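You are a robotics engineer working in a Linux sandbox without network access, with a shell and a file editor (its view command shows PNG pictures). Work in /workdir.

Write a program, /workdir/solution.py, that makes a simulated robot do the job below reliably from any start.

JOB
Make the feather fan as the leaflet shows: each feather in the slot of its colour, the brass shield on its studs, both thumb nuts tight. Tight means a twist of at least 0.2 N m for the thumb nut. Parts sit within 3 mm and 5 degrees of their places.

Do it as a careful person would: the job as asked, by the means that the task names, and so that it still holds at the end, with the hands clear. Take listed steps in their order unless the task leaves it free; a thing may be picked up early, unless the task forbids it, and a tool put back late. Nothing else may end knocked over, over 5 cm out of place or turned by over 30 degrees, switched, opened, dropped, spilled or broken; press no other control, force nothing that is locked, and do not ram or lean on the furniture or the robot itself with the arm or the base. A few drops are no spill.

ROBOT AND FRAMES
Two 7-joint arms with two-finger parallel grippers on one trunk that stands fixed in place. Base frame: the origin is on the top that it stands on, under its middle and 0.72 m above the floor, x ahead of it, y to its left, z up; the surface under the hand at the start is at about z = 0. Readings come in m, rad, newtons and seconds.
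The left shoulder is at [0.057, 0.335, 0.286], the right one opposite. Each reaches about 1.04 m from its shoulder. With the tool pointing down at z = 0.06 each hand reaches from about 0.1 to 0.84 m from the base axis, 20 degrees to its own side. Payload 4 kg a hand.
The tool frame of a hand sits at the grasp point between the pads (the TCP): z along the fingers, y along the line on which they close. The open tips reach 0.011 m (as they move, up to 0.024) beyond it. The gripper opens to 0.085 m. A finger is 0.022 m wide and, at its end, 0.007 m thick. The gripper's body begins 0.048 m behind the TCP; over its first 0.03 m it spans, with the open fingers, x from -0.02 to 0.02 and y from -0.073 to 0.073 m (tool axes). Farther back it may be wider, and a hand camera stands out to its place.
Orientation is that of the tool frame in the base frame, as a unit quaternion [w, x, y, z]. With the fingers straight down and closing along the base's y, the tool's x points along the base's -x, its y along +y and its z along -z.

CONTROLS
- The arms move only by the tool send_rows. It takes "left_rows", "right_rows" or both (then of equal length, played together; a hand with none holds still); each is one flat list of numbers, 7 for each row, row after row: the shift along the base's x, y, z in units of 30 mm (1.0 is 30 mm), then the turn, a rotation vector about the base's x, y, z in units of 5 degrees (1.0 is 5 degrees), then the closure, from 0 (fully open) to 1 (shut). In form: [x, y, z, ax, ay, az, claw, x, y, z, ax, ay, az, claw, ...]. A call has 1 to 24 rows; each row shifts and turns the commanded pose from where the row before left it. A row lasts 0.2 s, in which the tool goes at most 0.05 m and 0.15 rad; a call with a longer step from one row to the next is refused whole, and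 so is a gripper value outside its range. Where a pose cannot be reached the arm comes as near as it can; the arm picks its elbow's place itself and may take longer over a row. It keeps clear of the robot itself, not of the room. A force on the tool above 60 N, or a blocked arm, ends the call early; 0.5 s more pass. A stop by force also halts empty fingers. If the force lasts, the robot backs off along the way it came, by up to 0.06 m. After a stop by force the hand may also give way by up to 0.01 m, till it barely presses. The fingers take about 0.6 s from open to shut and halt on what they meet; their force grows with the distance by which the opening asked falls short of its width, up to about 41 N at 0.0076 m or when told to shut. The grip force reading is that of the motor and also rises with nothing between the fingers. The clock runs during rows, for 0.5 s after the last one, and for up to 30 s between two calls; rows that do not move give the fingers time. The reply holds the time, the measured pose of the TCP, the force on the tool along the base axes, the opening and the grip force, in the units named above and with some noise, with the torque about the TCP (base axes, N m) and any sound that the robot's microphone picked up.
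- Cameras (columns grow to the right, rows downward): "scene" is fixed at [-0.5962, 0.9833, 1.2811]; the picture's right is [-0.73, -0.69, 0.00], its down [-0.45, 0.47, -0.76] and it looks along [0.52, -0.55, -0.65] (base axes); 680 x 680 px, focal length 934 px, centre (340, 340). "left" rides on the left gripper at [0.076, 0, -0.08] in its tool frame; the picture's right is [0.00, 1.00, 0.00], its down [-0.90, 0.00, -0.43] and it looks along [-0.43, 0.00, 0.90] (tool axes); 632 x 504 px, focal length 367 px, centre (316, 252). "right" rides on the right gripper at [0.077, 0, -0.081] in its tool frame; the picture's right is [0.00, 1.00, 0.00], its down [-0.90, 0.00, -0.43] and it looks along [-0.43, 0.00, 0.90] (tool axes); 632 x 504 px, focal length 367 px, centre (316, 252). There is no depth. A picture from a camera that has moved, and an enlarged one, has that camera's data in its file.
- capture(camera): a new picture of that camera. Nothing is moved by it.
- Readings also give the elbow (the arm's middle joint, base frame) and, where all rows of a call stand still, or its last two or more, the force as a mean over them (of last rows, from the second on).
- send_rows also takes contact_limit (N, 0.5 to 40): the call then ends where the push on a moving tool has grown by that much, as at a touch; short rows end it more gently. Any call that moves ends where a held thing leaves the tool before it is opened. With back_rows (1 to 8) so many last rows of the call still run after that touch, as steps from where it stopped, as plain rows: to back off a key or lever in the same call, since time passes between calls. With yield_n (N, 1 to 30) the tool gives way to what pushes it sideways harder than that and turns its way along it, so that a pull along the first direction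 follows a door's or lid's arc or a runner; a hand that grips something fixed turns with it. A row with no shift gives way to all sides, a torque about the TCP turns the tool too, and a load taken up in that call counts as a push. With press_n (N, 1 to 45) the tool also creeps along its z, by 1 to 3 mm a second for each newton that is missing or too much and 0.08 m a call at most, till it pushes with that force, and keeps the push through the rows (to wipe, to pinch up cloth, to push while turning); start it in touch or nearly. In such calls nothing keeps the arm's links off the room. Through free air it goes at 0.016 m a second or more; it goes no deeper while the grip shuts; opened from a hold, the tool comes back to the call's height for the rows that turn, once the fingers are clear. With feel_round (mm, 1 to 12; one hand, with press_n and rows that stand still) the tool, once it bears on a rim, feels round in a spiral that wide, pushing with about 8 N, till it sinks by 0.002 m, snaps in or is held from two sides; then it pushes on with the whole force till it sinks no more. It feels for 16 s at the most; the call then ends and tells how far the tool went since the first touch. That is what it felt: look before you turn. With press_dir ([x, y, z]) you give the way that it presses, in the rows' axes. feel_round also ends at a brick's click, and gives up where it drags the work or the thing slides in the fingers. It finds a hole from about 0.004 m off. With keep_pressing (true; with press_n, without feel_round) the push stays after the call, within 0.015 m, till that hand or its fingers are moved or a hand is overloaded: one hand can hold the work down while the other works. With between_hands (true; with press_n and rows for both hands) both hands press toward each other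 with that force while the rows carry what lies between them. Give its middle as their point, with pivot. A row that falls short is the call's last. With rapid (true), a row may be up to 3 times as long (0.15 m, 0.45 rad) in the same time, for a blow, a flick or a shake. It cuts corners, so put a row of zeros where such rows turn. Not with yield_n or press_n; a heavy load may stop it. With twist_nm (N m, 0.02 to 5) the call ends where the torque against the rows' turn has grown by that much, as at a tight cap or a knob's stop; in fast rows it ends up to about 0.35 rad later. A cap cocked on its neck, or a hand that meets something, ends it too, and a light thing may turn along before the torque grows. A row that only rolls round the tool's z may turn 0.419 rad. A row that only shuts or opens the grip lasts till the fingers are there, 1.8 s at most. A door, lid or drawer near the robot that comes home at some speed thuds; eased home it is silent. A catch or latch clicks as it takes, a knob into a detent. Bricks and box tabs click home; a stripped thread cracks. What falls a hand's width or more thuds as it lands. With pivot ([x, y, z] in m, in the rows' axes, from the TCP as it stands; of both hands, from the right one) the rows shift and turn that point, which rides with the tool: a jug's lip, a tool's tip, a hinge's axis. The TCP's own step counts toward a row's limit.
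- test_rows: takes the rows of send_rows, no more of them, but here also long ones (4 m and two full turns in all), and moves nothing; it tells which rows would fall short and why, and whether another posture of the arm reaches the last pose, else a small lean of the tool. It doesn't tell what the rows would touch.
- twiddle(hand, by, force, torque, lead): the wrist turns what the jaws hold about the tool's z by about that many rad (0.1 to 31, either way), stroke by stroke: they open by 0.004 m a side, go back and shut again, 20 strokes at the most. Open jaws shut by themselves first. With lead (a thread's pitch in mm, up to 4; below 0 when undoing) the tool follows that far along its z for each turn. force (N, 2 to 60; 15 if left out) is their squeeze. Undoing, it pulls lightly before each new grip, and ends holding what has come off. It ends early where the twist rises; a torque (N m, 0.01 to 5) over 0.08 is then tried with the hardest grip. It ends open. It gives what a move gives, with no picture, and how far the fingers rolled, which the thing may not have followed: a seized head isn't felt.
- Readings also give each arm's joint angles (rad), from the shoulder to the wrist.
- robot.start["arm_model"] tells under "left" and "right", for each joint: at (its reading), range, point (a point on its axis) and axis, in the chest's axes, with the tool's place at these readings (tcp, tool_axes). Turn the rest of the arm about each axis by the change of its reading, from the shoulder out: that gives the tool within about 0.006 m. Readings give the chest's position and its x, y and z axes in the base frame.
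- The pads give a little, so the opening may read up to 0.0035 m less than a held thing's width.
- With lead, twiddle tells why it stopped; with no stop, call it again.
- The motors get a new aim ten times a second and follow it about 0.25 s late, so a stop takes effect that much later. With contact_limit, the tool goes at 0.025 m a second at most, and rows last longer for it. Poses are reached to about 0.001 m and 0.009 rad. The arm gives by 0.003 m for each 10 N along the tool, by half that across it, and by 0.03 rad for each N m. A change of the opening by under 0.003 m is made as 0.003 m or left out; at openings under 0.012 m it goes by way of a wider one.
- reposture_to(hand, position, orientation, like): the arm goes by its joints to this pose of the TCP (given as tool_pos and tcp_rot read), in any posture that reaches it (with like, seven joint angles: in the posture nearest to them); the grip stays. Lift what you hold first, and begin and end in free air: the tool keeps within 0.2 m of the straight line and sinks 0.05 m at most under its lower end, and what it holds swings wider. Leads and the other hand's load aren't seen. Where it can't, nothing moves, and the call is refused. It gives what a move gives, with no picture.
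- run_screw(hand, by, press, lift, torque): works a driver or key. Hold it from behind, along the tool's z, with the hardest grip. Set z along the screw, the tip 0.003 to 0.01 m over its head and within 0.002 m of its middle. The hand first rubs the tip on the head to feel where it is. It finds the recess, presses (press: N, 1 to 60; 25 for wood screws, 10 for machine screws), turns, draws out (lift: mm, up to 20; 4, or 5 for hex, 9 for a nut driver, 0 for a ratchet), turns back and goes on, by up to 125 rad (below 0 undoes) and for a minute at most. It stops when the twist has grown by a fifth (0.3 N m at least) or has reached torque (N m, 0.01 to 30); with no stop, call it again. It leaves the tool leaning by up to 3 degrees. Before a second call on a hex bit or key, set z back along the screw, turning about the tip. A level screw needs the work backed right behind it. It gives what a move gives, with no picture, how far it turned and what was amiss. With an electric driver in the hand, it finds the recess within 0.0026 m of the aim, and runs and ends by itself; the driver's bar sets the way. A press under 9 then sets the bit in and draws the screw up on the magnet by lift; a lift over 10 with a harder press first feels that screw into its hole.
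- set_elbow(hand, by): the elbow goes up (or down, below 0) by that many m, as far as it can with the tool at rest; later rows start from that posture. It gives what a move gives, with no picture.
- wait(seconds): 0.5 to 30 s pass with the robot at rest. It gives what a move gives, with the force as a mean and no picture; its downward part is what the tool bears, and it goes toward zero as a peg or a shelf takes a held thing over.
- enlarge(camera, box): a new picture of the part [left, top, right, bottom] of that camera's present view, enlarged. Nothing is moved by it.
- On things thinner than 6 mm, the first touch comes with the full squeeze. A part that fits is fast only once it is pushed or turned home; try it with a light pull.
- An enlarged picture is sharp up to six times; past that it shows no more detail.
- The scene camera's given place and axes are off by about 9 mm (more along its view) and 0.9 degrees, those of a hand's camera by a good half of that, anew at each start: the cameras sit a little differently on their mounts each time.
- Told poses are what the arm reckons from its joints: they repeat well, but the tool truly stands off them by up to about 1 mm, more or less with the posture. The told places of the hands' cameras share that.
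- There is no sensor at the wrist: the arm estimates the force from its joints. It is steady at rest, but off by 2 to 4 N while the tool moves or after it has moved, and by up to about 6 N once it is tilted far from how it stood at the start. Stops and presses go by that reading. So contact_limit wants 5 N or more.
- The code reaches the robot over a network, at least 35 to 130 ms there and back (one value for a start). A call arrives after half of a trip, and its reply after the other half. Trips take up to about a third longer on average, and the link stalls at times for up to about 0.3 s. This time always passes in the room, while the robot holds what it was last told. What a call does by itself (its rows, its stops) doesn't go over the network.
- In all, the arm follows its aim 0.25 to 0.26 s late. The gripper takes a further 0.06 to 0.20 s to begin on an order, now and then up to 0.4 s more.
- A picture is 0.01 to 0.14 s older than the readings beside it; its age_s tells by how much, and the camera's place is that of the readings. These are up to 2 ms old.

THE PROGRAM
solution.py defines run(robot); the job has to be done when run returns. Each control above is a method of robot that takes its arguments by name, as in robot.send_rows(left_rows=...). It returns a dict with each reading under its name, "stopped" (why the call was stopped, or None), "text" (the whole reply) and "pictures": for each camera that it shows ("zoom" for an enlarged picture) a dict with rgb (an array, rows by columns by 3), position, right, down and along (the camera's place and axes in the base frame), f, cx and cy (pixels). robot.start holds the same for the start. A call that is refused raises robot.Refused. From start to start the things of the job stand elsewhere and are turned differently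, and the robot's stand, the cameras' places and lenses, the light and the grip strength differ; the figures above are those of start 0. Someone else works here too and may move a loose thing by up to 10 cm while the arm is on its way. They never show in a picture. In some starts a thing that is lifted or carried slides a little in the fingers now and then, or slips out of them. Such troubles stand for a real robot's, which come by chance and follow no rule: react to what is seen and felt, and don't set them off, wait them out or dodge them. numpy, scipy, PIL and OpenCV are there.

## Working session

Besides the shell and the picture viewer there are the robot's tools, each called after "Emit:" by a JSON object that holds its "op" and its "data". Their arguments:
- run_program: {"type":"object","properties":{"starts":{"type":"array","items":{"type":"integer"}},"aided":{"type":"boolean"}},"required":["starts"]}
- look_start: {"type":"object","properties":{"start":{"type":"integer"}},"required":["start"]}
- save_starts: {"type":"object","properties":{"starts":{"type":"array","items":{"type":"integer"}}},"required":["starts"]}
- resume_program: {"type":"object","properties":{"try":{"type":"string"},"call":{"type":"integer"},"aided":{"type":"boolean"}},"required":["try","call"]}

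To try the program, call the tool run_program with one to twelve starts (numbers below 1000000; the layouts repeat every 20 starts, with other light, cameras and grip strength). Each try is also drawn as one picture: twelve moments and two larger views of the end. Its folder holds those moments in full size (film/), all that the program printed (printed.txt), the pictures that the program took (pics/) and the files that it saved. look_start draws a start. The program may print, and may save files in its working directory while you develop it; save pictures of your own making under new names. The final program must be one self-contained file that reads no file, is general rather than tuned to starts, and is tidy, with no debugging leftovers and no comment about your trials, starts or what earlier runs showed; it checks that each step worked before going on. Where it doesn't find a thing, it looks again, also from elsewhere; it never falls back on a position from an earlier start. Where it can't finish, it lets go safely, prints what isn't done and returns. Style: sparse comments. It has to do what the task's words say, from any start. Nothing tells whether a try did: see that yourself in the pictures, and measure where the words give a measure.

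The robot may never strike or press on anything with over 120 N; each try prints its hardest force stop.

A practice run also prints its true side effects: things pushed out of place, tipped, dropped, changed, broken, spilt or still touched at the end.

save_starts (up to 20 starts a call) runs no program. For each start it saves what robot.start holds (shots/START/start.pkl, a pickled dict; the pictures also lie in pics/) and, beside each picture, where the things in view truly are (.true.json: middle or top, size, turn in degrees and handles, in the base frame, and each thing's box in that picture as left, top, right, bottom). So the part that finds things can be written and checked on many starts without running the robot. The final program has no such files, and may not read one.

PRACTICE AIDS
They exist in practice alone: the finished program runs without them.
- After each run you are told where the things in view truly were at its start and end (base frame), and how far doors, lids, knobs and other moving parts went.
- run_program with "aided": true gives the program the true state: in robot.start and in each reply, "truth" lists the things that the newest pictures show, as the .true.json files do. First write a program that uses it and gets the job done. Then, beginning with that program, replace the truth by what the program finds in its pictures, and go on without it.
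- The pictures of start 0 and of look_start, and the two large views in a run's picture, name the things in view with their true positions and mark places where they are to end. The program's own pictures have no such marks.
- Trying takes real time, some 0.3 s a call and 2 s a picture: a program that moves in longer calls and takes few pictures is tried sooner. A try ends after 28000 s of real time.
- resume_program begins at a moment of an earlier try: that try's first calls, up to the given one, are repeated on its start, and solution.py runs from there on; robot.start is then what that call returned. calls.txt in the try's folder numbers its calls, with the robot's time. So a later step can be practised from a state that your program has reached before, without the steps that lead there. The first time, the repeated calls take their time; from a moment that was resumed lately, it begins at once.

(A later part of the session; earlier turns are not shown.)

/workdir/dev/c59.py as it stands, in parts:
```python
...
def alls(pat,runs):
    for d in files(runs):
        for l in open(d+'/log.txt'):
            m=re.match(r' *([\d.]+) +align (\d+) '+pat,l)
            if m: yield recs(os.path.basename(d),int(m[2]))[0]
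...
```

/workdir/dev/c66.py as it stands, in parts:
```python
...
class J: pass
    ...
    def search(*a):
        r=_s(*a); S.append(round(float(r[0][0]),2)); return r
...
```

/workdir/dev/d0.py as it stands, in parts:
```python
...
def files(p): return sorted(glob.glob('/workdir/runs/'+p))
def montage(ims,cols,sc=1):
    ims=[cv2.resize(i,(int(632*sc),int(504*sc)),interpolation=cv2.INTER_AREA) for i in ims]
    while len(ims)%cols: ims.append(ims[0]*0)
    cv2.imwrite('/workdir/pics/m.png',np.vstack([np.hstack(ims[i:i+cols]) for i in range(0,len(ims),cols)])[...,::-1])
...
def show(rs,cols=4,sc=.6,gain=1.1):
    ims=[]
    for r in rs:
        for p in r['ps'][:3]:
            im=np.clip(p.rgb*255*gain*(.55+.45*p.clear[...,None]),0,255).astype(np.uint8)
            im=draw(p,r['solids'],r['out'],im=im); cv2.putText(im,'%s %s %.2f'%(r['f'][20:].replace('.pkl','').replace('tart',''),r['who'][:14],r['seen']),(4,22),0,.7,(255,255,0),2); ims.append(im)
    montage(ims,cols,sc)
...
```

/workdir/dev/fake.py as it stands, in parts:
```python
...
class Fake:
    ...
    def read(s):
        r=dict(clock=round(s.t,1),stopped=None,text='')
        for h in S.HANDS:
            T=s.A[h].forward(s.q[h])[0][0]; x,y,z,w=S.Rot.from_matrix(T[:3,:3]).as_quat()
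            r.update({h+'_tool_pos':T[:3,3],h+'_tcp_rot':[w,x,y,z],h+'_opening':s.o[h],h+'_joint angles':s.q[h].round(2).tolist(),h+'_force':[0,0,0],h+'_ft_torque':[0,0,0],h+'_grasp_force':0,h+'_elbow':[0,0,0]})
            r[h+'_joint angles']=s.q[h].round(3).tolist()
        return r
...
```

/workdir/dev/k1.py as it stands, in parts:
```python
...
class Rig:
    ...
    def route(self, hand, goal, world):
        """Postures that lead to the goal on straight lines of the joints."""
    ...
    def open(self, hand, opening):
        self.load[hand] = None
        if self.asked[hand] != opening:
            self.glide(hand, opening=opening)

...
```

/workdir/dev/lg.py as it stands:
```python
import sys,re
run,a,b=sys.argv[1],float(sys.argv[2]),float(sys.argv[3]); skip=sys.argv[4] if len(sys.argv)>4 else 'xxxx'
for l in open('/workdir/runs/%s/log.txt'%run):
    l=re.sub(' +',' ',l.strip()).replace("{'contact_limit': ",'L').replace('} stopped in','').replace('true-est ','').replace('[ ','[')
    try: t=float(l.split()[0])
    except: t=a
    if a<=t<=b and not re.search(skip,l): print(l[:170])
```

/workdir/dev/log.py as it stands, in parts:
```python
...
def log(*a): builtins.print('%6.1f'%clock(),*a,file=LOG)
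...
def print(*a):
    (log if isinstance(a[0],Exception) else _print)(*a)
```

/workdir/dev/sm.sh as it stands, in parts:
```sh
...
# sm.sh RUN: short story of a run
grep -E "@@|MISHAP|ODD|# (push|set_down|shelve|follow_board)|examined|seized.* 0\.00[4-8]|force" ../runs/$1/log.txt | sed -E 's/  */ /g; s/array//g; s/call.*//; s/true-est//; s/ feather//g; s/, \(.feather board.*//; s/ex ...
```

```bash
cd /workdir/dev; for s in $(seq 103 114); do tail -1 ../runs/028_start$s/log.txt; done | tr '\n' ' '; ls -la --time-style=full-iso ../runs/028_start103/log.txt ../runs/028_start111/log.txt ../runs/028_start106/log.txt ../runs/028_start114/log.txt; python lg.py 028_start111 186 440 'pin_down|share' | cut -c1-200 | head -60
```

```text
 902.0 real 1199  599.5 real 857  819.7 real 1091 2230.1 real 2834 1510.6 real 1928  877.9 real 1196 1073.6 real 1628 1890.1 real 2517 2158.0 real 2682 1366.0 real 2816 1785.5 real 3328 1240.1 real 2502 -rw-r--r-- 1 agent agent 21542 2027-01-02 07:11:31.049505212 +0000 ../runs/028_start103/log.txt
-rw-r--r-- 1 agent agent 49438 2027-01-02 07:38:46.361574186 +0000 ../runs/028_start106/log.txt
-rw-r--r-- 1 agent agent 37987 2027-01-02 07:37:09.217570089 +0000 ../runs/028_start111/log.txt
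-rw-r--r-- 1 agent agent 29302 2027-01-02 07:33:12.409560101 +0000 ../runs/028_start114/log.txt
186.8 search find_feather<examine green [('0.58', 376, 424, 26), ('0.58', 375, 428, 42), ('0.57', 402, 388, 19), ('0.57', 479, 249, -5), ('0.56', 402, 385, 36), ('0.55', 
186.8 search find_in_sockets<examine green [('0.85', 378, 417, 28)]
186.8 align 32 examine<recover 0.40 [379.6 419.6 31.8 0.1 0.1 0. ]
186.8 examined (array([379.6, 419.6, 31.8, 0.1, 0.1, 0. ]), '[0.3 -0.4 -0.8] yaw -90.0 tilt 0')
186.8 adopt True
186.8 ## red [299.0, 393.0] -> -40 left (-75, 42) call 55 real 270
219.1 align 33 sight_racked<transfer 0.52 [0.4 -2.9 -0.3 0. 0. -0. ]
222.9 seized left (-75, 42) 0.0118 37.9
226.2 route left 3 0.71 m 2.9 rad x 0.29-0.49 z<0.31 q6 1.1 -0.9
232.4 REFUSED reposture_to it found no way there; nothing moved [-0.27, 0.18, -1.15, 2.21, -2.32, -0.31, -0.24] [-1.21, -0.22, -0.48, 2.39, -0.81, 1.01, -0.57]
235.8 REFUSED reposture_to it found no way there; nothing moved [-0.27, 0.18, -1.15, 2.21, -2.32, -0.31, -0.24] [-0.83, -0.02, -0.9, 2.3, -1.57, 0.36, -0.4]
237.8 stop {} stopped (left hand): the held thing left the tool; the commanded pose is now the measured F [1.1, -0.2, 1.1] o 0.0
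239.4 MISHAP go the red feather slipped in the left hand [0.0, 0.0851]
239.4 the red feather slipped in the left hand
239.4 # let_go call 69 real 338
240.6 # follow_foot call 70 real 339
256.9 search find_foot<sight_foot green [('0.98', 310, 86, 1)]
256.9 align 34 sight_foot<follow_foot 0.61 [0.2 -0.2 -0.4 -0. -0.3 0.2]
256.9 ODD [('red feather', [0.581, 0.005, 0.005], -14.0, 92), ('feather board', [0.33, 0.0, 0.016], -90.0, 0)]
256.9 # fill call 77 real 361
256.9 # recover call 77 real 361
282.2 search find_in_sockets<recover red [('0.23', 329, 86, 75)]
282.2 search find_feather<recover red [('0.81', 600, 70, 2), ('0.75', 598, 68, 7), ('0.70', 572, -84, -9), ('0.69', 597, 68, 9), ('0.68', 590, 28, -5), ('0.67', 567, -83,
282.2 search find_feather<recover red [('0.49', 275, 389, 58), ('0.38', 283, 366, 4), ('0.33', 262, 417, 27), ('0.32', 270, 401, 49), ('0.31', 279, 382, 68), ('0.30', 297
328.3 search find_in_sockets<recover red [('0.39', 352, 32, 73)]
328.3 search find_feather<recover red [('0.66', 565, 11, 29), ('0.66', 542, -4, 58), ('0.65', 580, 4, -7), ('0.65', 571, 7, 8), ('0.64', 561, -82, 2), ('0.64', 542, -76, 
328.3 search find_feather<recover red [('0.25', 482, -116, 100), ('0.24', 512, -243, 129), ('0.23', 492, -190, 38), ('0.23', 484, -129, 51), ('0.23', 486, -110, 98), ('0.
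359.4 search find_in_sockets<recover red [('0.28', 325, 86, 84)]
359.4 search find_feather<recover red [('0.63', 559, -64, 1), ('0.63', 562, -36, -1), ('0.52', 580, -8, -5), ('0.52', 571, -9, 9), ('0.51', 579, -13, -8), ('0.51', 528, -
359.4 search find_feather<recover red [('0.53', 485, -6, 69), ('0.48', 491, 16, 59), ('0.47', 481, 2, 64), ('0.47', 499, -12, 57), ('0.43', 488, 19, 70), ('0.41', 412, 38
359.4 align 35 recover<fill 0.10 [-1.4 1. -0. 0.4 1. 4.9]
359.4 MISHAP recover a red feather is not to be found [0.0851, 0.0851]
359.4 a red feather is not to be found
359.4 # let_go call 103 real 484
359.4 # follow_foot call 103 real 484
380.4 search find_foot<sight_foot green [('0.98', 310, 87, 1)]
380.4 align 36 sight_foot<follow_foot 0.60 [0.3 -0.3 -0.2 -0.1 -0.2 0.4]
380.4 ODD [('red feather', [0.581, 0.005, 0.005], -14.0, 92), ('feather board', [0.33, 0.0, 0.016], -90.0, 0)]
380.4 # fill call 109 real 512
380.4 # recover call 109 real 512
409.2 search find_in_sockets<recover red [('0.22', 325, 108, 82)]
409.2 search find_feather<recover red [('0.57', 370, 330, 31), ('0.48', 389, 327, -9), ('0.43', 369, 295, 38), ('0.37', 378, 123, 6), ('0.37', 330, 309, 123), ('0.31', 44
409.2 align 37 recover<fill 0.20 [-1.5 -1.8 0. -0.9 2.3 4.8]
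409.2 search find_feather<recover red [('0.57', 370, 330, 31), ('0.48', 389, 327, -9), ('0.43', 369, 295, 38), ('0.37', 330, 309, 123), ('0.35', 383, 442, -4), ('0.34', 4
409.2 align 38 recover<fill 0.20 [-1.5 -1.8 0. -0.9 2.3 4.8]
438.2 search find_feather<examine red [('0.44', 339, 201, 21), ('0.43', 345, 181, -3), ('0.42', 340, 202, 22), ('0.42', 336, 202, 17), ('0.41', 339, 194, -1), ('0.40', 33
438.2 search find_in_sockets<examine red [('0.39', 351, 131, 62)]
438.2 align 39 examine<recover 0.10 [335.2 201.5 12.4 -51.9 115. 114.8]
438.2 examined None
```

```bash
cd /workdir/dev; for s in 106 107 109 110; do echo "=== $s"; grep -E "@@|MISHAP|ODD|set_down|seized|nut gap" ../runs/028_start$s/log.txt | sed -E "s/  */ /g; s/\('brass shield', \[0.28[45], 0.08[456], 0.05[78]\], -90.0, 0\),?//; s/\('thumb nut', \[0.215, 0.(27|34), 0.016\], -90.0, 0\),?//g; s/thumb //g; s/call.*//; s/FORCED DROP at//" | cut -c1-130 | awk '{k=$0; sub(/^ *[0-9.]+ /,"",k); if(!(k in seen) || k !~ /ODD/){print}; seen[k]=1}' | head -42; done
```

```text
=== 106
 135.9 seized left (-28, 8) 0.0181 28.0
 143.3 @@  [ 270.8 -101.8 58.5 -0.1 0.2 -0.2]
 146.5 MISHAP go the shield slipped in the left hand [0.0, 0.0853]
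 171.3 ODD [('brass shield', [0.276, -0.105, 0.047], -89.0, 9),   ('feather board', [0.33, 0.0, 0.016], -90.0, 0)]
 214.3 seized left (-15, 8) 0.0172 27.4
 264.6 seized right (82, 0) 0.0248 28.0
 269.0 @@  [259.5 144.2 78.2 -0.8 -2. 17. ]
 272.2 MISHAP go the nut slipped in the right hand [0.034, 0.0]
 280.9 ODD [ ('nut', [0.225, 0.144, 0.016], -172.0, 180),  ('feather board', [0.33, 0.0, 0.016], -90.0, 0)]
 296.2 seized right (61, 8) 0.0252 28.0
 301.0 @@  [241.7 200.9 81.6 0.2 -3.5 -8.2]
 304.2 MISHAP go the nut slipped in the right hand [0.034, 0.0]
 313.6 ODD [ ('nut', [0.225, 0.144, 0.016], -172.0, 180), ('nut', [0.215, 0.171, 0.016], 9.0, 180), ('feather board', [0.33, 0.0, 
 343.8 MISHAP fetch the nut lies out of reach [0.0853, 0.0848]
 376.0 MISHAP fetch the nut lies the other way up [0.0853, 0.0601]
 405.8 MISHAP seize the right hand does not get to the nut 
 473.9 MISHAP fetch the nut lies the other way up [0.0853, 0.0601]
 513.1 seized right (15, 115) 0.0256 27.2
 515.6 MISHAP fetch the nut has to be laid down and taken anew [0.0853, 0.0256]
 515.6 # set_down 
 551.8 ODD [ ('nut', [0.226, 0.144, 0.016], -172.0, 180), ('nut', [0.344, -0.145, 0.016], 98.0, 0), ('feather board', [0.33, 0.0, 
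 560.4 MISHAP fetch the nut lies the other way up [0.0853, 0.0601]
 593.0 seized right (0, 115) 0.0252 28.1
 595.2 MISHAP fetch the nut has to be laid down and taken anew [0.0853, 0.0252]
 595.2 # set_down 
 634.3 ODD [ ('nut', [0.26, -0.099, 0.016], 154.0, 0), ('nut', [0.344, -0.145, 0.016], 98.0, 0), ('feather board', [0.33, 0.0, 0.0
 673.6 seized left (-15, 8) 0.0256 27.8
 685.4 nut gap 5.3 [([0.272, 0.017, 0.046], -142.0, 0)]
 716.1 seized right (15, 16) 0.0252 27.9
 722.1 @@  [282.2 72.2 100.8 -3.8 1.6 16.4]
 725.2 MISHAP go the nut slipped in the right hand [0.0344, 0.0]
 735.5 ODD [ ('nut', [0.272, 0.017, 0.046], -142.0, 0), ('nut', [0.29, 0.039, 0.041], -61.0, 180), ('feather board', [0.33, 0.0, 0
 843.8 MISHAP fetch a nut is not to be found [0.0848, 0.0853]
 974.2 MISHAP fetch a nut is not to be found [0.0848, 0.0853]
1107.6 MISHAP fetch a nut is not to be found [0.0848, 0.0853]
1247.4 MISHAP fetch a nut is not to be found [0.0848, 0.0853]
1384.1 MISHAP fetch a nut is not to be found [0.0848, 0.0853]
1514.7 MISHAP fetch a nut is not to be found [0.0848, 0.0853]
1567.0 MISHAP fetch the nut lies out of reach [0.0848, 0.0853]
1618.6 MISHAP go the left arm finds no way to [0.1 0.3 0.3] [0.0848, 0.0853]
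1618.6 MISHAP go the left arm finds no way to [0.1 0.3 0.3] [0.0848, 0.0853]
1707.6 MISHAP fetch a nut is not to be found [0.0848, 0.0853]
=== 107
 134.2 seized left (-28, 8) 0.018 34.0
 192.9 seized right (56, 0) 0.0248 33.6
 199.2 @@  [259.6 152. 111.1 0.3 -5.1 19.7]
 202.4 MISHAP go the nut slipped in the right hand [0.0344, 0.0]
 211.4 ODD [  ('nut', [0.134, 0.176, 0.007], 58.0, 0), ('feather board', [0.33, 0.0, 0.016], -90.0, 0)]
 227.8 seized right (20, 0) 0.0248 33.4
 233.3 @@  [259.7 136.4 99.3 -0.1 -3.9 22.7]
 236.3 MISHAP go the nut slipped in the right hand [0.0344, 0.0]
 245.2 ODD [ ('nut', [0.256, 0.14, 0.04], -76.0, 33), ('nut', [0.134, 0.176, 0.007], 58.0, 0), ('feather board', [0.33, 0.0, 0.016
 307.8 seized right (-14, 8) 0.0248 33.8
 320.6 nut gap 5.7 [([0.272, 0.017, 0.046], 112.0, 0)]
 425.5 MISHAP fetch the nut lies out of reach [0.0852, 0.0852]
 449.1 ODD [ ('nut', [0.256, 0.14, 0.04], -76.0, 33), ('nut', [0.272, 0.017, 0.046], 112.0, 0), ('feather board', [0.33, 0.0, 0.01
 478.9 MISHAP fetch the nut lies out of reach [0.0852, 0.0852]
 529.3 MISHAP go the left arm finds no way to [0.1 0.3 0.3] [0.0852, 0.0852]
 529.3 MISHAP go the left arm finds no way to [0.1 0.3 0.3] [0.0852, 0.0852]
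 549.8 MISHAP fetch the nut is not where it was [0.0604, 0.0852]
 677.6 MISHAP fetch the nut lies out of reach [0.0852, 0.0852]
 730.6 MISHAP fetch the nut lies out of reach [0.0852, 0.0852]
 781.8 MISHAP go the left arm finds no way to [0.1 0.3 0.3] [0.0852, 0.0852]
 781.8 MISHAP go the left arm finds no way to [0.1 0.3 0.3] [0.0852, 0.0852]
 816.8 MISHAP fetch the nut is not where it was [0.0852, 0.06]
 936.5 MISHAP fetch a nut is not to be found [0.0852, 0.0852]
 988.3 MISHAP fetch the nut lies out of reach [0.0852, 0.0852]
1039.2 MISHAP go the left arm finds no way to [0.1 0.3 0.3] [0.0852, 0.0852]
1039.2 MISHAP go the left arm finds no way to [0.1 0.3 0.3] [0.0852, 0.0852]
1059.1 MISHAP fetch the nut is not where it was [0.0604, 0.0852]
1188.6 MISHAP fetch a nut is not to be found [0.0852, 0.0852]
1240.3 MISHAP fetch the nut lies out of reach [0.0852, 0.0852]
1291.4 MISHAP go the left arm finds no way to [0.1 0.3 0.3] [0.0852, 0.0852]
1291.4 MISHAP go the left arm finds no way to [0.1 0.3 0.3] [0.0852, 0.0852]
1326.3 MISHAP fetch the nut is not where it was [0.0852, 0.06]
1437.3 MISHAP fetch a nut is not to be found [0.0852, 0.0852]
1499.5 MISHAP fetch the nut is not where it was [0.0604, 0.0852]
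=== 109
 136.4 seized left (-32, 8) 0.0179 31.1
 187.6 seized right (16, 8) 0.0252 31.2
 192.2 @@  [266.3 85.9 89.4 -0. 0.3 18. ]
 195.2 MISHAP go the nut slipped in the right hand [0.0344, 0.0]
 204.9 ODD [  ('feather board', [0.33, 0.0, 0.016], -90.0, 0), ('nut', [0.098, 0.067, 0.007], 100.0, 180)]
 219.9 seized right (58, 8) 0.0252 30.4
 223.8 @@  [241.5 258. 73.3 -0.5 -0.3 -1. ]
 227.3 MISHAP go the nut slipped in the right hand [0.0344, 0.0]
 236.0 ODD [ ('nut', [0.098, 0.067, 0.007], 100.0, 180), ('nut', [0.272, 0.24, 0.016], -154.0, 180), ('feather board', [0.33, 0.0,
 295.9 MISHAP fetch the nut lies the other way up [0.0851, 0.0605]
 319.9 seized right (-16, 165) 0.0255 31.2
 322.3 MISHAP fetch the nut has to be laid down and taken anew [0.0851, 0.0255]
 322.3 # set_down 
 344.3 ODD [ ('nut', [0.098, 0.067, 0.007], 100.0, 180), ('nut', [0.269, -0.094, 0.016], 129.0, 180), ('feather board', [0.33, 0.0
 353.4 MISHAP fetch the nut lies the other way up [0.0851, 0.0599]
 366.4 MISHAP go the right arm finds no way to [0.1 0.1 0.1] [0.0851, 0.0599]
 397.9 MISHAP go the right arm finds no way to [0.1 0.1 0.1] [0.0851, 0.0599]
 443.8 seized right (105, 165) 0.0255 30.6
 446.4 MISHAP fetch the nut has to be laid down and taken anew [0.0851, 0.0255]
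 446.4 # set_down 
 466.1 ODD [ ('nut', [0.247, -0.093, 0.021], 146.0, 154), ('nut', [0.269, -0.094, 0.016], 129.0, 180), ('feather board', [0.33, 0.
 498.8 MISHAP fetch the nut lies the other way up [0.0605, 0.0848]
 556.7 seized left (-15, 115) 0.026 30.6
 559.1 MISHAP fetch the nut has to be laid down and taken anew [0.026, 0.0848]
 559.1 # set_down 
 602.0 ODD [ ('nut', [0.245, -0.102, 0.016], 168.0, 180), ('nut', [0.313, -0.135, 0.016], -125.0, 0), ('feather board', [0.33, 0.0
 649.0 seized left (15, 8) 0.0252 31.0
 650.6 MISHAP fetch the nut slipped in the left hand [0.0, 0.0848]
 673.9 ODD [ ('nut', [0.245, -0.102, 0.016], 168.0, 180), ('nut', [0.312, -0.135, 0.016], -135.0, 0), ('feather board', [0.33, 0.0
 699.8 MISHAP fetch the nut lies the other way up [0.0605, 0.0848]
 763.2 seized left (-15, 115) 0.0255 30.8
 766.0 MISHAP fetch the nut has to be laid down and taken anew [0.0255, 0.0848]
 766.0 # set_down 
 811.1 ODD [ ('nut', [0.252, -0.116, 0.016], -127.0, 0), ('nut', [0.312, -0.135, 0.016], -135.0, 0), ('feather board', [0.33, 0.0,
 850.0 seized left (-13, 8) 0.0252 30.7
 870.0 nut gap 6.6 [([0.272, 0.017, 0.046], -70.0, 0)]
 899.0 seized right (15, 8) 0.0252 31.4
 904.1 @@  [259.1 53. 99.6 1.1 1.5 20.5]
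 907.3 MISHAP go the nut slipped in the right hand [0.0339, 0.0]
 916.8 ODD [ ('nut', [0.272, 0.017, 0.046], -70.0, 0), ('nut', [0.214, 0.111, 0.016], -119.0, 0), ('feather board', [0.33, 0.0, 0.
 969.3 seized right (-15, 8) 0.0249 30.4
 974.1 @@  [263.6 151.4 93.2 -0.1 -0.1 54.9]
=== 110
 134.5 seized left (-29, 8) 0.0179 35.0
 198.8 seized right (59, 8) 0.0253 34.8
 203.2 @@  [240. 230.1 81.6 0.9 0.1 -4.1]
 206.8 MISHAP go the nut slipped in the right hand [0.0345, 0.0]
 215.6 ODD [  ('nut', [0.266, 0.255, 0.016], -15.0, 180), ('feather board', [0.33, 0.0, 0.016], -90.0, 0)]
 228.9 seized right (15, 8) 0.0248 35.0
 232.6 @@  [246.1 206.4 68.8 -0.3 0.5 0.9]
 235.7 MISHAP go the nut slipped in the right hand [0.0345, 0.0]
 244.5 ODD [ ('nut', [0.237, 0.232, 0.016], 125.0, 180), ('nut', [0.266, 0.255, 0.016], -15.0, 180), ('feather board', [0.33, 0.0,
 310.3 MISHAP fetch the nut lies the other way up [0.0851, 0.0605]
 338.6 seized right (-15, 115) 0.0248 35.5
 341.0 MISHAP fetch the nut has to be laid down and taken anew [0.0851, 0.0248]
 341.0 # set_down 
 374.0 ODD [ ('nut', [0.243, -0.08, 0.016], 164.0, 0), ('nut', [0.266, 0.255, 0.016], -15.0, 180), ('feather board', [0.33, 0.0, 0
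 381.4 MISHAP fetch the nut lies the other way up [0.0851, 0.06]
 412.4 seized right (-15, 115) 0.0253 34.9
 414.9 MISHAP fetch the nut has to be laid down and taken anew [0.0851, 0.0253]
 414.9 # set_down 
 449.0 ODD [ ('nut', [0.243, -0.08, 0.016], 164.0, 0), ('nut', [0.296, -0.126, 0.016], -17.0, 0), ('feather board', [0.33, 0.0, 0.
 486.7 seized left (-14, 8) 0.0248 34.5
 498.0 nut gap 7.1 [([0.272, 0.017, 0.046], -141.0, 0)]
 526.9 seized right (-13, 8) 0.0248 35.0
 528.2 MISHAP fetch the nut slipped in the right hand [0.034, 0.0]
 538.3 ODD [ ('nut', [0.272, 0.017, 0.046], -141.0, 0), ('nut', [0.296, -0.126, 0.016], -17.0, 0), ('feather board', [0.33, 0.0, 0
 559.7 seized right (-16, 8) 0.0248 34.4
 563.7 @@  [299.9 -58.1 70.7 0.2 0.3 2.9]
 566.6 MISHAP go the nut slipped in the right hand [0.034, 0.0]
 576.5 ODD [ ('nut', [0.272, 0.017, 0.046], -141.0, 0), ('nut', [0.299, -0.058, 0.016], -17.0, 0), ('feather board', [0.33, 0.0, 0
 599.6 seized right (60, 16) 0.0248 34.7
 605.4 @@  [266.1 66.5 126.6 -1.9 -1.9 -16.4]
 608.3 MISHAP go the nut slipped in the right hand [0.034, 0.0]
 618.2 ODD [ ('nut', [0.272, 0.017, 0.046], -141.0, 0), ('nut', [0.264, 0.041, 0.041], 28.0, 180), ('feather board', [0.33, 0.0, 0
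 652.2 MISHAP fetch the nut lies the other way up [0.06, 0.0851]
 700.5 seized right (30, 115) 0.0253 34.4
 701.5 MISHAP fetch the nut slipped in the right hand [0.06, 0.0]
 714.0 ODD [ ('nut', [0.272, 0.017, 0.046], -162.0, 0), ('nut', [0.271, 0.036, 0.041], 40.0, 180), ('feather board', [0.33, 0.0, 0
 827.5 MISHAP fetch a nut is not to be found [0.0851, 0.0851]
 958.1 MISHAP fetch a nut is not to be found [0.0851, 0.0851]
1093.5 MISHAP fetch a nut is not to be found [0.0851, 0.0851]
1223.1 MISHAP fetch a nut is not to be found [0.0851, 0.0851]
1353.1 MISHAP fetch a nut is not to be found [0.0851, 0.0851]
1482.1 MISHAP fetch a nut is not to be found [0.0851, 0.0851]
```

```bash
cd /workdir/dev
cat > c74.py <<'EOF'
import glob,re
runs=[d for d in sorted(glob.glob('/workdir/runs/02[4578]_*')) if '@@' not in open(d+'/log.txt').read()]
import collections; n=collections.Counter(); xs=[]
for d in runs:
    L=open(d+'/log.txt').read().split('\n'); last=''; route=''
    for i,l in enumerate(L):
        if ' seized ' in l: o=float(l.split()[-2]); k='nut' if o>.022 else 'shield' if o>.015 else 'feather'; n[k]+=1; route=''
        m=re.search(r'route (\w+) (\d) ([\d.]+) m ([\d.]+) rad x ([\d.]+)-([\d.]+) z<([\d.]+)',l)
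        if m: route=m[0]; xs.append((k,float(m[6]),float(m[3]),float(m[7]))); n[k+' m']+=float(m[3])
        if 'MISHAP' in l and 'slipped' in l:
            odd=[x for x in L[i:i+60] if 'ODD' in x][:1]
            print(d[-12:],re.sub(' +',' ',l)[:85],'|',route[6:],'|',re.sub(r"\('feather board.*",'',odd[0][14:])[:70] if odd else '')
print(len(runs),n)
import numpy as np
a=np.array([x[1:] for x in xs if x[0]=='feather']); print(np.percentile(a,[50,75,90,95,99],axis=0).T)
EOF
python c74.py
```

```text
/024_start55  187.2 MISHAP go the green feather slipped in the left hand [0.0, 0.0852] | left 2 0.36 m 0.9 rad x 0.40-0.44 z<0.19 | [('green feather', [0.372, 0.005, 0.134], -90.0, 40), 
/025_start67  229.8 MISHAP go the brown feather slipped in the left hand [0.0, 0.0851] | left 1 0.25 m 0.5 rad x 0.40-0.43 z<0.20 | [('brown feather', [0.415, 0.105, 0.024], -77.0, 82), 
/025_start70  552.5 MISHAP go the white feather slipped in the left hand [0.0, 0.0205] | left 3 0.71 m 1.4 rad x 0.31-0.47 z<0.21 | [('white feather', [0.47, -0.255, 0.036], 86.0, 67), 
027_start101  213.5 MISHAP go the brown feather slipped in the left hand [0.0, 0.0851] | left 1 0.25 m 0.5 rad x 0.40-0.43 z<0.20 | [('brown feather', [0.431, 0.001, 0.014], -150.0, 92), 
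027_start101  780.3 MISHAP go the blue feather slipped in the left hand [0.0, 0.0203] | left 3 0.84 m 1.7 rad x 0.31-0.51 z<0.22 | [('blue feather', [0.46, -0.231, 0.014], -45.0, 94), 
/027_start91 1181.4 MISHAP fetch the thumb nut slipped in the right hand [0.0852, 0.0] |  | [
/027_start97  153.3 MISHAP go the red feather slipped in the left hand [0.0, 0.0851] | left 3 0.54 m 1.6 rad x 0.29-0.36 z<0.28 | [('red feather', [0.336, 0.196, 0.043], -3.0, 68), 
/027_start97  304.2 MISHAP go the green feather slipped in the left hand [0.0, 0.0205] | left 2 0.36 m 0.9 rad x 0.40-0.43 z<0.18 | [('green feather', [0.465, 0.18, 0.013], -144.0, 93), 
/027_start97  534.9 MISHAP go the green feather slipped in the left hand [0.0, 0.0851] | left 3 0.74 m 2.9 rad x 0.31-0.44 z<0.27 | [('green feather', [0.304, -0.145, 0.014], 81.0, 92), 
/027_start97  644.5 MISHAP go the green feather slipped in the left hand [0.0, 0.0851] | left 3 0.84 m 2.9 rad x 0.34-0.49 z<0.33 | [('green feather', [0.431, 0.165, 0.024], 65.0, 82), 
/027_start97 1082.8 MISHAP insert the yellow feather slipped in the left hand [0.0029, 0.0208] | left 3 0.87 m 2.2 rad x 0.31-0.45 z<0.29 | [('marble fan foot', [0.324, 0.09, 0.045], -91.0, 0), ('yellow feather
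/027_start97 1097.0 MISHAP go the yellow feather slipped in the left hand [0.0, 0.0208] | left 3 0.79 m 2.1 rad x 0.30-0.51 z<0.27 | [('marble fan foot', [0.324, 0.09, 0.045], -91.0, 0), ('yellow feather
/027_start98  602.1 MISHAP go the white feather slipped in the left hand [0.0, 0.0196] | left 3 0.44 m 1.4 rad x 0.28-0.34 z<0.23 | [('white feather', [0.418, -0.189, 0.014], -80.0, 93), 
028_start111  239.4 MISHAP go the red feather slipped in the left hand [0.0, 0.0851] | left 3 0.71 m 2.9 rad x 0.29-0.49 z<0.31 | [('red feather', [0.581, 0.005, 0.005], -14.0, 92), 
028_start113  194.5 MISHAP go the green feather slipped in the left hand [0.0, 0.0853] | left 2 0.36 m 0.9 rad x 0.40-0.44 z<0.18 | [('green feather', [0.401, -0.032, 0.014], 164.0, 92), 
27 Counter({'feather': 404, 'feather m': 150.63000000000005, 'nut': 49, 'shield': 24, 'nut m': 8.389999999999999, 'shield m': 8.38})
[[0.4    0.43   0.45   0.49   0.5087]
 [0.28   0.5825 0.71   0.78   0.91  ]
 [0.19   0.25   0.3    0.31   0.33  ]]
```

```bash
cd /workdir/dev; for s in 104 105 108; do echo == $s; python lg.py 028_start$s 140 260 'find_foot|sight_foot|ODD|let_go|follow_foot|lies out' | head -14; done; python - <<'EOF'
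exec(open('c59.py').read().split("if __name__")[0])
rs=[]
for s in (104,105,108):
    r=list(alls('find_shield','028_start%d'%s)); r=[x for x in r if len(x['ps'])<=3][:2]; rs.append(max(r,key=lambda x:x['seen']))
show(rs,3,.8)
EOF
```

```text
== 104
140.7 route left 2 0.11 m 0.4 rad x 0.25-0.27 z<0.10 q6 0.8 0.5
143.6 route left 2 0.11 m 0.3 rad x 0.27-0.28 z<0.12 q6 0.5 0.5
145.0 @@ FORCED DROP at [274.4 -6. 62.5 0.3 0.2 0.2]
148.1 MISHAP go the shield slipped in the left hand [0.0, 0.0853]
148.1 the shield slipped in the left hand
173.4 # fit_shield call 64 real 239
180.5 search find_shield<seek brass [('0.89', 278, -6, 44), ('0.63', 270, -4, 49)]
180.5 align 22 find_shield<seek 0.58 [278.1 -6.3 43.8 6.4 15.8 -6. ]
180.5 align 23 find_shield<seek 0.58 [278.2 -6.3 43.7 6.4 15.8 -6. ]
187.7 # fit_shield call 75 real 264
195.2 search find_shield<seek brass [('0.73', 278, -6, 45), ('0.70', 285, -7, 34)]
195.2 align 25 find_shield<seek 0.52 [277.5 -6.7 45.8 6.9 15.8 -5.7]
195.2 align 26 find_shield<seek 0.51 [277.4 -6.7 46. 7. 15.9 -5.6]
201.8 # fit_shield call 86 real 290
== 105
140.0 fetched shield left (-30, 8) 0.0179
140.0 route left 1 0.13 m 0.4 rad x 0.22-0.27 z<0.09 q6 1.2 0.7
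142.2 route left 2 0.11 m 0.4 rad x 0.25-0.27 z<0.10 q6 0.7 0.5
145.1 route left 2 0.11 m 0.3 rad x 0.26-0.28 z<0.12 q6 0.5 0.5
146.8 @@ FORCED DROP at [271.5 39.9 81.5 0.2 0.2 -1.4]
150.3 MISHAP go the shield slipped in the left hand [0.0, 0.0851]
150.3 the shield slipped in the left hand
176.3 # fit_shield call 64 real 248
203.9 search find_shield<seek brass [('0.81', 275, 34, 43), ('0.66', 348, -4, 47)]
203.9 align 22 find_shield<seek 0.42 [273.6 35.1 45.6 -3.7 22. 13.4]
203.9 align 23 find_shield<seek 0.21 [342.3 -2. 22.3 25.5 17. 108.2]
226.6 # fit_shield call 81 real 312
253.2 search find_shield<seek brass [('0.65', 275, 33, 45), ('0.60', 286, 34, 11)]
253.2 align 25 find_shield<seek 0.41 [274.6 33.7 45.5 -4. 22.3 13.6]
== 108
140.8 fetched shield left (-30, 8) 0.0179
140.8 route left 2 0.13 m 0.4 rad x 0.22-0.27 z<0.10 q6 1.2 0.9
143.8 route left 2 0.10 m 0.3 rad x 0.27-0.27 z<0.09 q6 0.9 0.8
146.6 route left 2 0.11 m 0.4 rad x 0.27-0.27 z<0.12 q6 0.8 0.7
148.2 @@ FORCED DROP at [270. 18. 69.2 -0.4 0.9 -0. ]
151.7 MISHAP go the shield slipped in the left hand [0.0, 0.0851]
151.7 the shield slipped in the left hand
175.6 # fit_shield call 65 real 238
203.7 search find_shield<seek brass [('0.64', 272, 16, 53), ('0.58', 275, 16, 19)]
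203.7 align 22 find_shield<seek 0.47 [271.7 16.4 51.1 1. 33.5 4.2]
203.7 align 23 find_shield<seek 0.47 [271.7 16.4 50.9 0.7 33.6 4. ]
226.7 # fit_shield call 82 real 302
253.3 search find_shield<seek brass [('0.55', 282, 18, 26), ('0.52', 357, 11, 20)]
253.3 align 25 find_shield<seek 0.32 [281.9 17.7 37.9 1.9 14. 4.3]
```

View /workdir/pics/m.png

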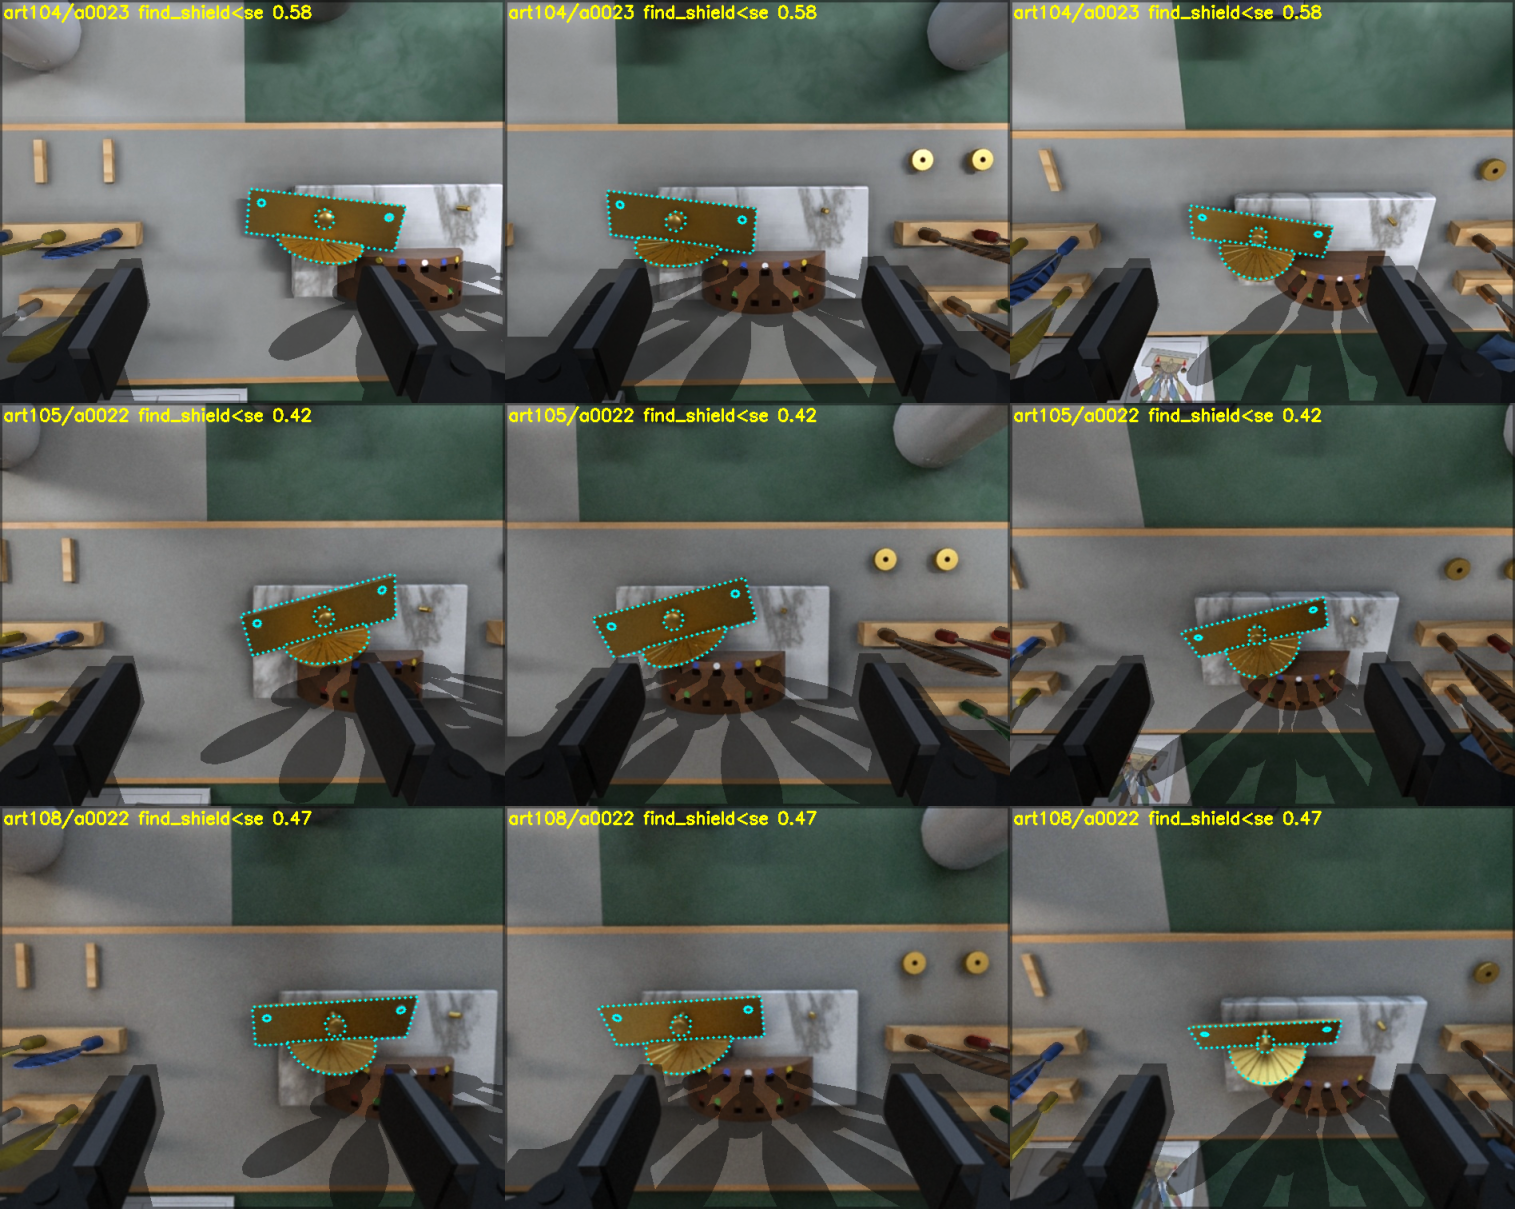

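```bash
cd /workdir/dev; python lg.py 028_start103 380 465 'find_foot|sight_foot|ODD|let_go|follow_foot' | head -14; python lg.py 028_start106 735 845 'find_foot|sight_foot|ODD|let_go|follow_foot' | head -12;  python lg.py 028_start107 330 480 'find_foot|sight_foot|ODD|let_go|follow_foot' | head -16; python lg.py 028_start110 618 830 'find_foot|sight_foot|ODD|let_go|follow_foot|route' | head -26; cat > c75.py <<'EOF'
exec(open('c59.py').read().split("if __name__")[0])
import json
def pics_at(run,t0,t1):
    out=[]
    for l in open('/workdir/runs/%s/calls.txt'%run): pass
    return out
print(open('/workdir/runs/028_start106/calls.txt').read()[:300]); print(sorted(os.listdir('/workdir/runs/028_start106/pics'))[:6]); print(open(files('028_start106/pics/*.json')[8]).read()[:400])
EOF
python c75.py
```

```text
388.4 # start_nut call 169 real 558
415.5 search find_nuts<seek brass [('0.83', 264, 231, 20), ('0.52', 219, 147, 20), ('0.47', 272, 17, 38), ('0.47', 300, 16, 37)]
415.5 align 46 find_nuts<seek 0.36 [-0.1 -0.6 -1.4 0. 0. 0. ]
415.5 align 47 find_nuts<seek 0.19 [-1.2 2.7 0. 0. 0. 0. ]
415.5 align 48 find_nuts<seek 0.21 [0.5 -0.2 -0.8 0. 0. 0. ]
415.5 align 49 find_nuts<seek 0.19 [-0.5 0.4 -0.9 0. 0. 0. ]
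415.5 MISHAP fetch the thumb nut lies out of reach [0.0853, 0.0853]
415.5 the thumb nut lies out of reach
437.1 # start_nut call 186 real 619
463.2 search find_nuts<seek brass [('0.84', 264, 232, 20), ('0.49', 219, 147, 22), ('0.47', 270, 17, 40), ('0.46', 256, 227, 44)]
463.2 align 51 find_nuts<seek 0.35 [-0.1 -1.1 -0.6 0. 0. 0. ]
463.2 align 52 find_nuts<seek 0.19 [-0.7 2.1 0.1 0. 0. 0. ]
463.2 align 53 find_nuts<seek 0.22 [-0. -0.2 -0.3 0. 0. 0. ]
463.2 align 54 find_nuts<seek 0.19 [-0.5 -0.7 -0.1 0. 0. 0. ]
735.5 # start_nut call 316 real 1064
763.0 search find_nuts<seek brass [('0.56', 272, 15, 51), ('0.48', 299, 15, 39), ('0.45', 272, 153, 39), ('0.44', 298, 153, 39)]
763.0 align 96 find_nuts<seek 0.41 [0.8 1.1 1. 0. 0. 0. ]
763.0 align 97 find_nuts<seek 0.27 [-1.1 0.1 -1.3 0. 0. 0. ]
763.0 align 98 find_nuts<seek 0.23 [-0.4 -0.4 -1.2 0. 0. 0. ]
763.0 align 99 find_nuts<seek 0.19 [-0. -0.4 -0.8 0. 0. 0. ]
778.5 route right None
813.4 search find_nuts<seek brass [('0.57', 300, 19, 29), ('0.53', 268, 8, 40), ('0.49', 528, -406, 49), ('0.49', 281, 17, 28)]
813.4 align 100 find_nuts<seek 0.21 [-0.4 -0.7 -0.1 0. 0. 0. ]
813.4 align 101 find_nuts<seek 0.21 [1.9 0.8 0.2 0. 0. 0. ]
813.4 align 102 find_nuts<seek 0.09 [0.9 -0.1 1.5 0. 0. 0. ]
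813.4 align 103 find_nuts<seek 0.21 [-0.5 1.7 0.5 0. 0. 0. ]
345.2 search find_nuts<seek brass [('0.57', 272, 14, 49), ('0.44', 296, 151, 39), ('0.43', 272, 153, 39), ('0.43', 367, 191, 25)]
345.2 align 53 find_nuts<seek 0.39 [-0.4 0.6 1.3 0. 0. 0. ]
345.2 align 54 find_nuts<seek 0.18 [0.8 0.7 -0.7 0. 0. 0. ]
345.2 align 55 find_nuts<seek 0.21 [-1.5 -0.7 -0.8 0. 0. 0. ]
345.2 align 56 find_nuts<seek 0.07 [0. 0.5 0.2 0. 0. 0. ]
395.4 search find_nuts<seek brass [('0.53', 296, 7, 42), ('0.53', 301, 20, 25), ('0.48', 269, 20, 25), ('0.46', 514, -247, 43)]
395.4 align 57 find_nuts<seek 0.18 [1. 0.2 -0.1 0. 0. 0. ]
395.4 align 58 find_nuts<seek 0.18 [-0.7 0.2 0.3 0. 0. 0. ]
395.4 align 59 find_nuts<seek 0.19 [-0.7 -0.2 0.2 0. 0. 0. ]
395.4 align 60 find_nuts<seek 0.15 [0.6 0.3 0.6 0. 0. 0. ]
425.5 search find_nuts<seek brass [('0.61', 272, 14, 47), ('0.56', 269, 7, 28), ('0.48', 297, 154, 40), ('0.46', 272, 155, 41)]
425.5 align 61 find_nuts<seek 0.42 [-0.3 0.1 2. 0. 0. 0. ]
425.5 align 62 find_nuts<seek 0.29 [0.5 0.8 0.5 0. 0. 0. ]
425.5 align 63 find_nuts<seek 0.19 [0. -1. -0.1 0. 0. 0. ]
425.5 align 64 find_nuts<seek 0.22 [-1. -1.1 -0.3 0. 0. 0. ]
425.5 MISHAP fetch the thumb nut lies out of reach [0.0852, 0.0852]
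618.2 # start_nut call 299 real 955
644.6 search find_nuts<seek brass [('0.48', 273, 14, 49), ('0.47', 270, 152, 40), ('0.46', 296, 151, 42), ('0.45', 265, 40, 45)]
644.6 align 96 find_nuts<seek 0.39 [-0.5 1.5 2.1 0. 0. 0. ]
644.6 align 97 find_nuts<seek 0.20 [0.1 -0.6 -0.6 0. 0. 0. ]
644.6 align 98 find_nuts<seek 0.16 [1. 0.1 -0.7 0. 0. 0. ]
644.6 align 99 find_nuts<seek 0.36 [-0.5 0.4 -0.4 0. 0. 0. ]
652.2 align 100 best_of<fetch 0.27 [-1.1 -0.6 -0.7 0.2 0.1 -0.2]
652.2 align 101 best_of<fetch 0.36 [-0.9 -0.5 -0.6 0.1 0.3 -0.2]
652.2 MISHAP fetch the thumb nut lies the other way up [0.06, 0.0851]
652.2 the thumb nut lies the other way up
675.9 # start_nut call 321 real 1027
692.9 align 103 best_of<fetch 0.32 [-0.3 0.6 -0.4 0.1 0.3 0.3]
692.9 align 104 best_of<fetch 0.26 [-0.4 0.5 -0.6 0. 0.1 0.4]
696.2 align 105 best_of<fetch 0.33 [-0.1 0.1 -0.1 0.1 0.3 0. ]
696.2 align 106 best_of<fetch 0.28 [-0. 0.1 -0.3 0.1 0.2 -0.1]
700.5 seized right (30, 115) 0.0253 34.4
700.5 stop { row 3 (right hand): the held thing left the tool; the commanded pose is now the F [-0.6, -0.1, -1.4] o 0.0
701.5 MISHAP fetch the thumb nut slipped in the right hand [0.06, 0.0]
701.5 the thumb nut slipped in the right hand
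714.0 # start_nut call 341 real 1083
747.8 search find_nuts<seek brass [('0.52', 272, 14, 48), ('0.46', 296, 151, 40), ('0.46', 269, 151, 42), ('0.45', 273, 10, 25)]
747.8 align 108 find_nuts<seek 0.36 [0.5 1.8 2.2 0. 0. 0. ]
747.8 align 109 find_nuts<seek 0.17 [0. 0.4 -1.1 0. 0. 0. ]
747.8 align 110 find_nuts<seek 0.19 [0.7 0.2 -0.5 0. 0. 0. ]
747.8 align 111 find_nuts<seek 0.22 [-1.2 1.9 0.4 0. 0. 0. ]
797.7 search find_nuts<seek brass [('0.62', 297, -370, 39), ('0.59', 374, -294, 44), ('0.59', 377, -340, 30), ('0.58', 298, -327, 43)]
1 9.7 s reposture_to
2 12.4 s reposture_to
3 13.2 s send_rows
4 13.3 s capture
5 16.7 s reposture_to
6 16.9 s capture
7 20.6 s reposture_to
8 20.7 s capture
9 31.1 s reposture_to
10 41.0 s reposture_to
11 41.9 s send_rows
12 42.0 s capture
13 45.7 s reposture_to
14 45.8 s capture
15 51.2 s reposture
['000_left.json', '000_left.png', '000_right.json', '000_right.png', '000_scene.json', '000_scene.png']
{"position": [0.1656, 0.2699, 0.3452], "right": [0.0026, 1.0, -0.0011], "down": [0.9033, -0.0019, 0.429], "along": [0.429, -0.0021, -0.9033], "f": 367.1, "cx": 316.0, "cy": 252.0, "age_s": 0.014}
```

```bash
cd /workdir/dev; sed -n 76,104p ../runs/028_start111/calls.txt | grep -E "capt|enl" | tr '\n' ';'; ls ../runs/028_start111/pics | grep png | sed -n 20,40p | tr '\n' ' '; python - <<'EOF'
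exec(open('d0.py').read())
import re
fs=[f for f in files('028_start111/pics/*.png')]
sel=[f for f in fs if 76<=int(os.path.basename(f)[:3])<=92]
print(sel)
ims=[cv2.imread(f)[...,::-1] for f in sel[:6]]
for s in (103,105,107,109,112,114): ims.append(cv2.imread('/workdir/runs/028_start%d/pics/000_right.png'%s)[...,::-1])
montage(ims,3,.7)
EOF
```

```text
79 278.0 s capture;81 280.0 s capture;83 282.4 s capture;86 300.0 s capture;90 314.0 s capture;94 328.4 s capture;97 350.0 s capture;99 353.9 s capture;101 359.5 s capture;104 380.5 s enlarge;056_right.png 061_left.png 063_left.png 066_left.png 069_zoom.png 071_zoom.png 074_zoom.png 079_zoom.png 097_zoom.png 098_scene.png 099_left.png 100_right.png 105_left.png 107_left.png 109_left.png 113_right.png 118_right.png 123_right.png 127_left.png 129_left.png 131_left.png ['/workdir/runs/028_start111/pics/079_zoom.png']
```

```bash
cd /workdir/dev; python - <<'EOF'
exec(open('d0.py').read())
ims=[cv2.imread('/workdir/runs/028_start111/pics/%s.png'%n)[...,::-1] for n in ('105_left','107_left','109_left','113_right','118_right','123_right')]
for s in (103,105,107,109,112,114): ims.append(cv2.imread('/workdir/runs/028_start%d/pics/000_right.png'%s)[...,::-1])
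montage(ims,4,.6)
EOF
```

```text
(no output)
```

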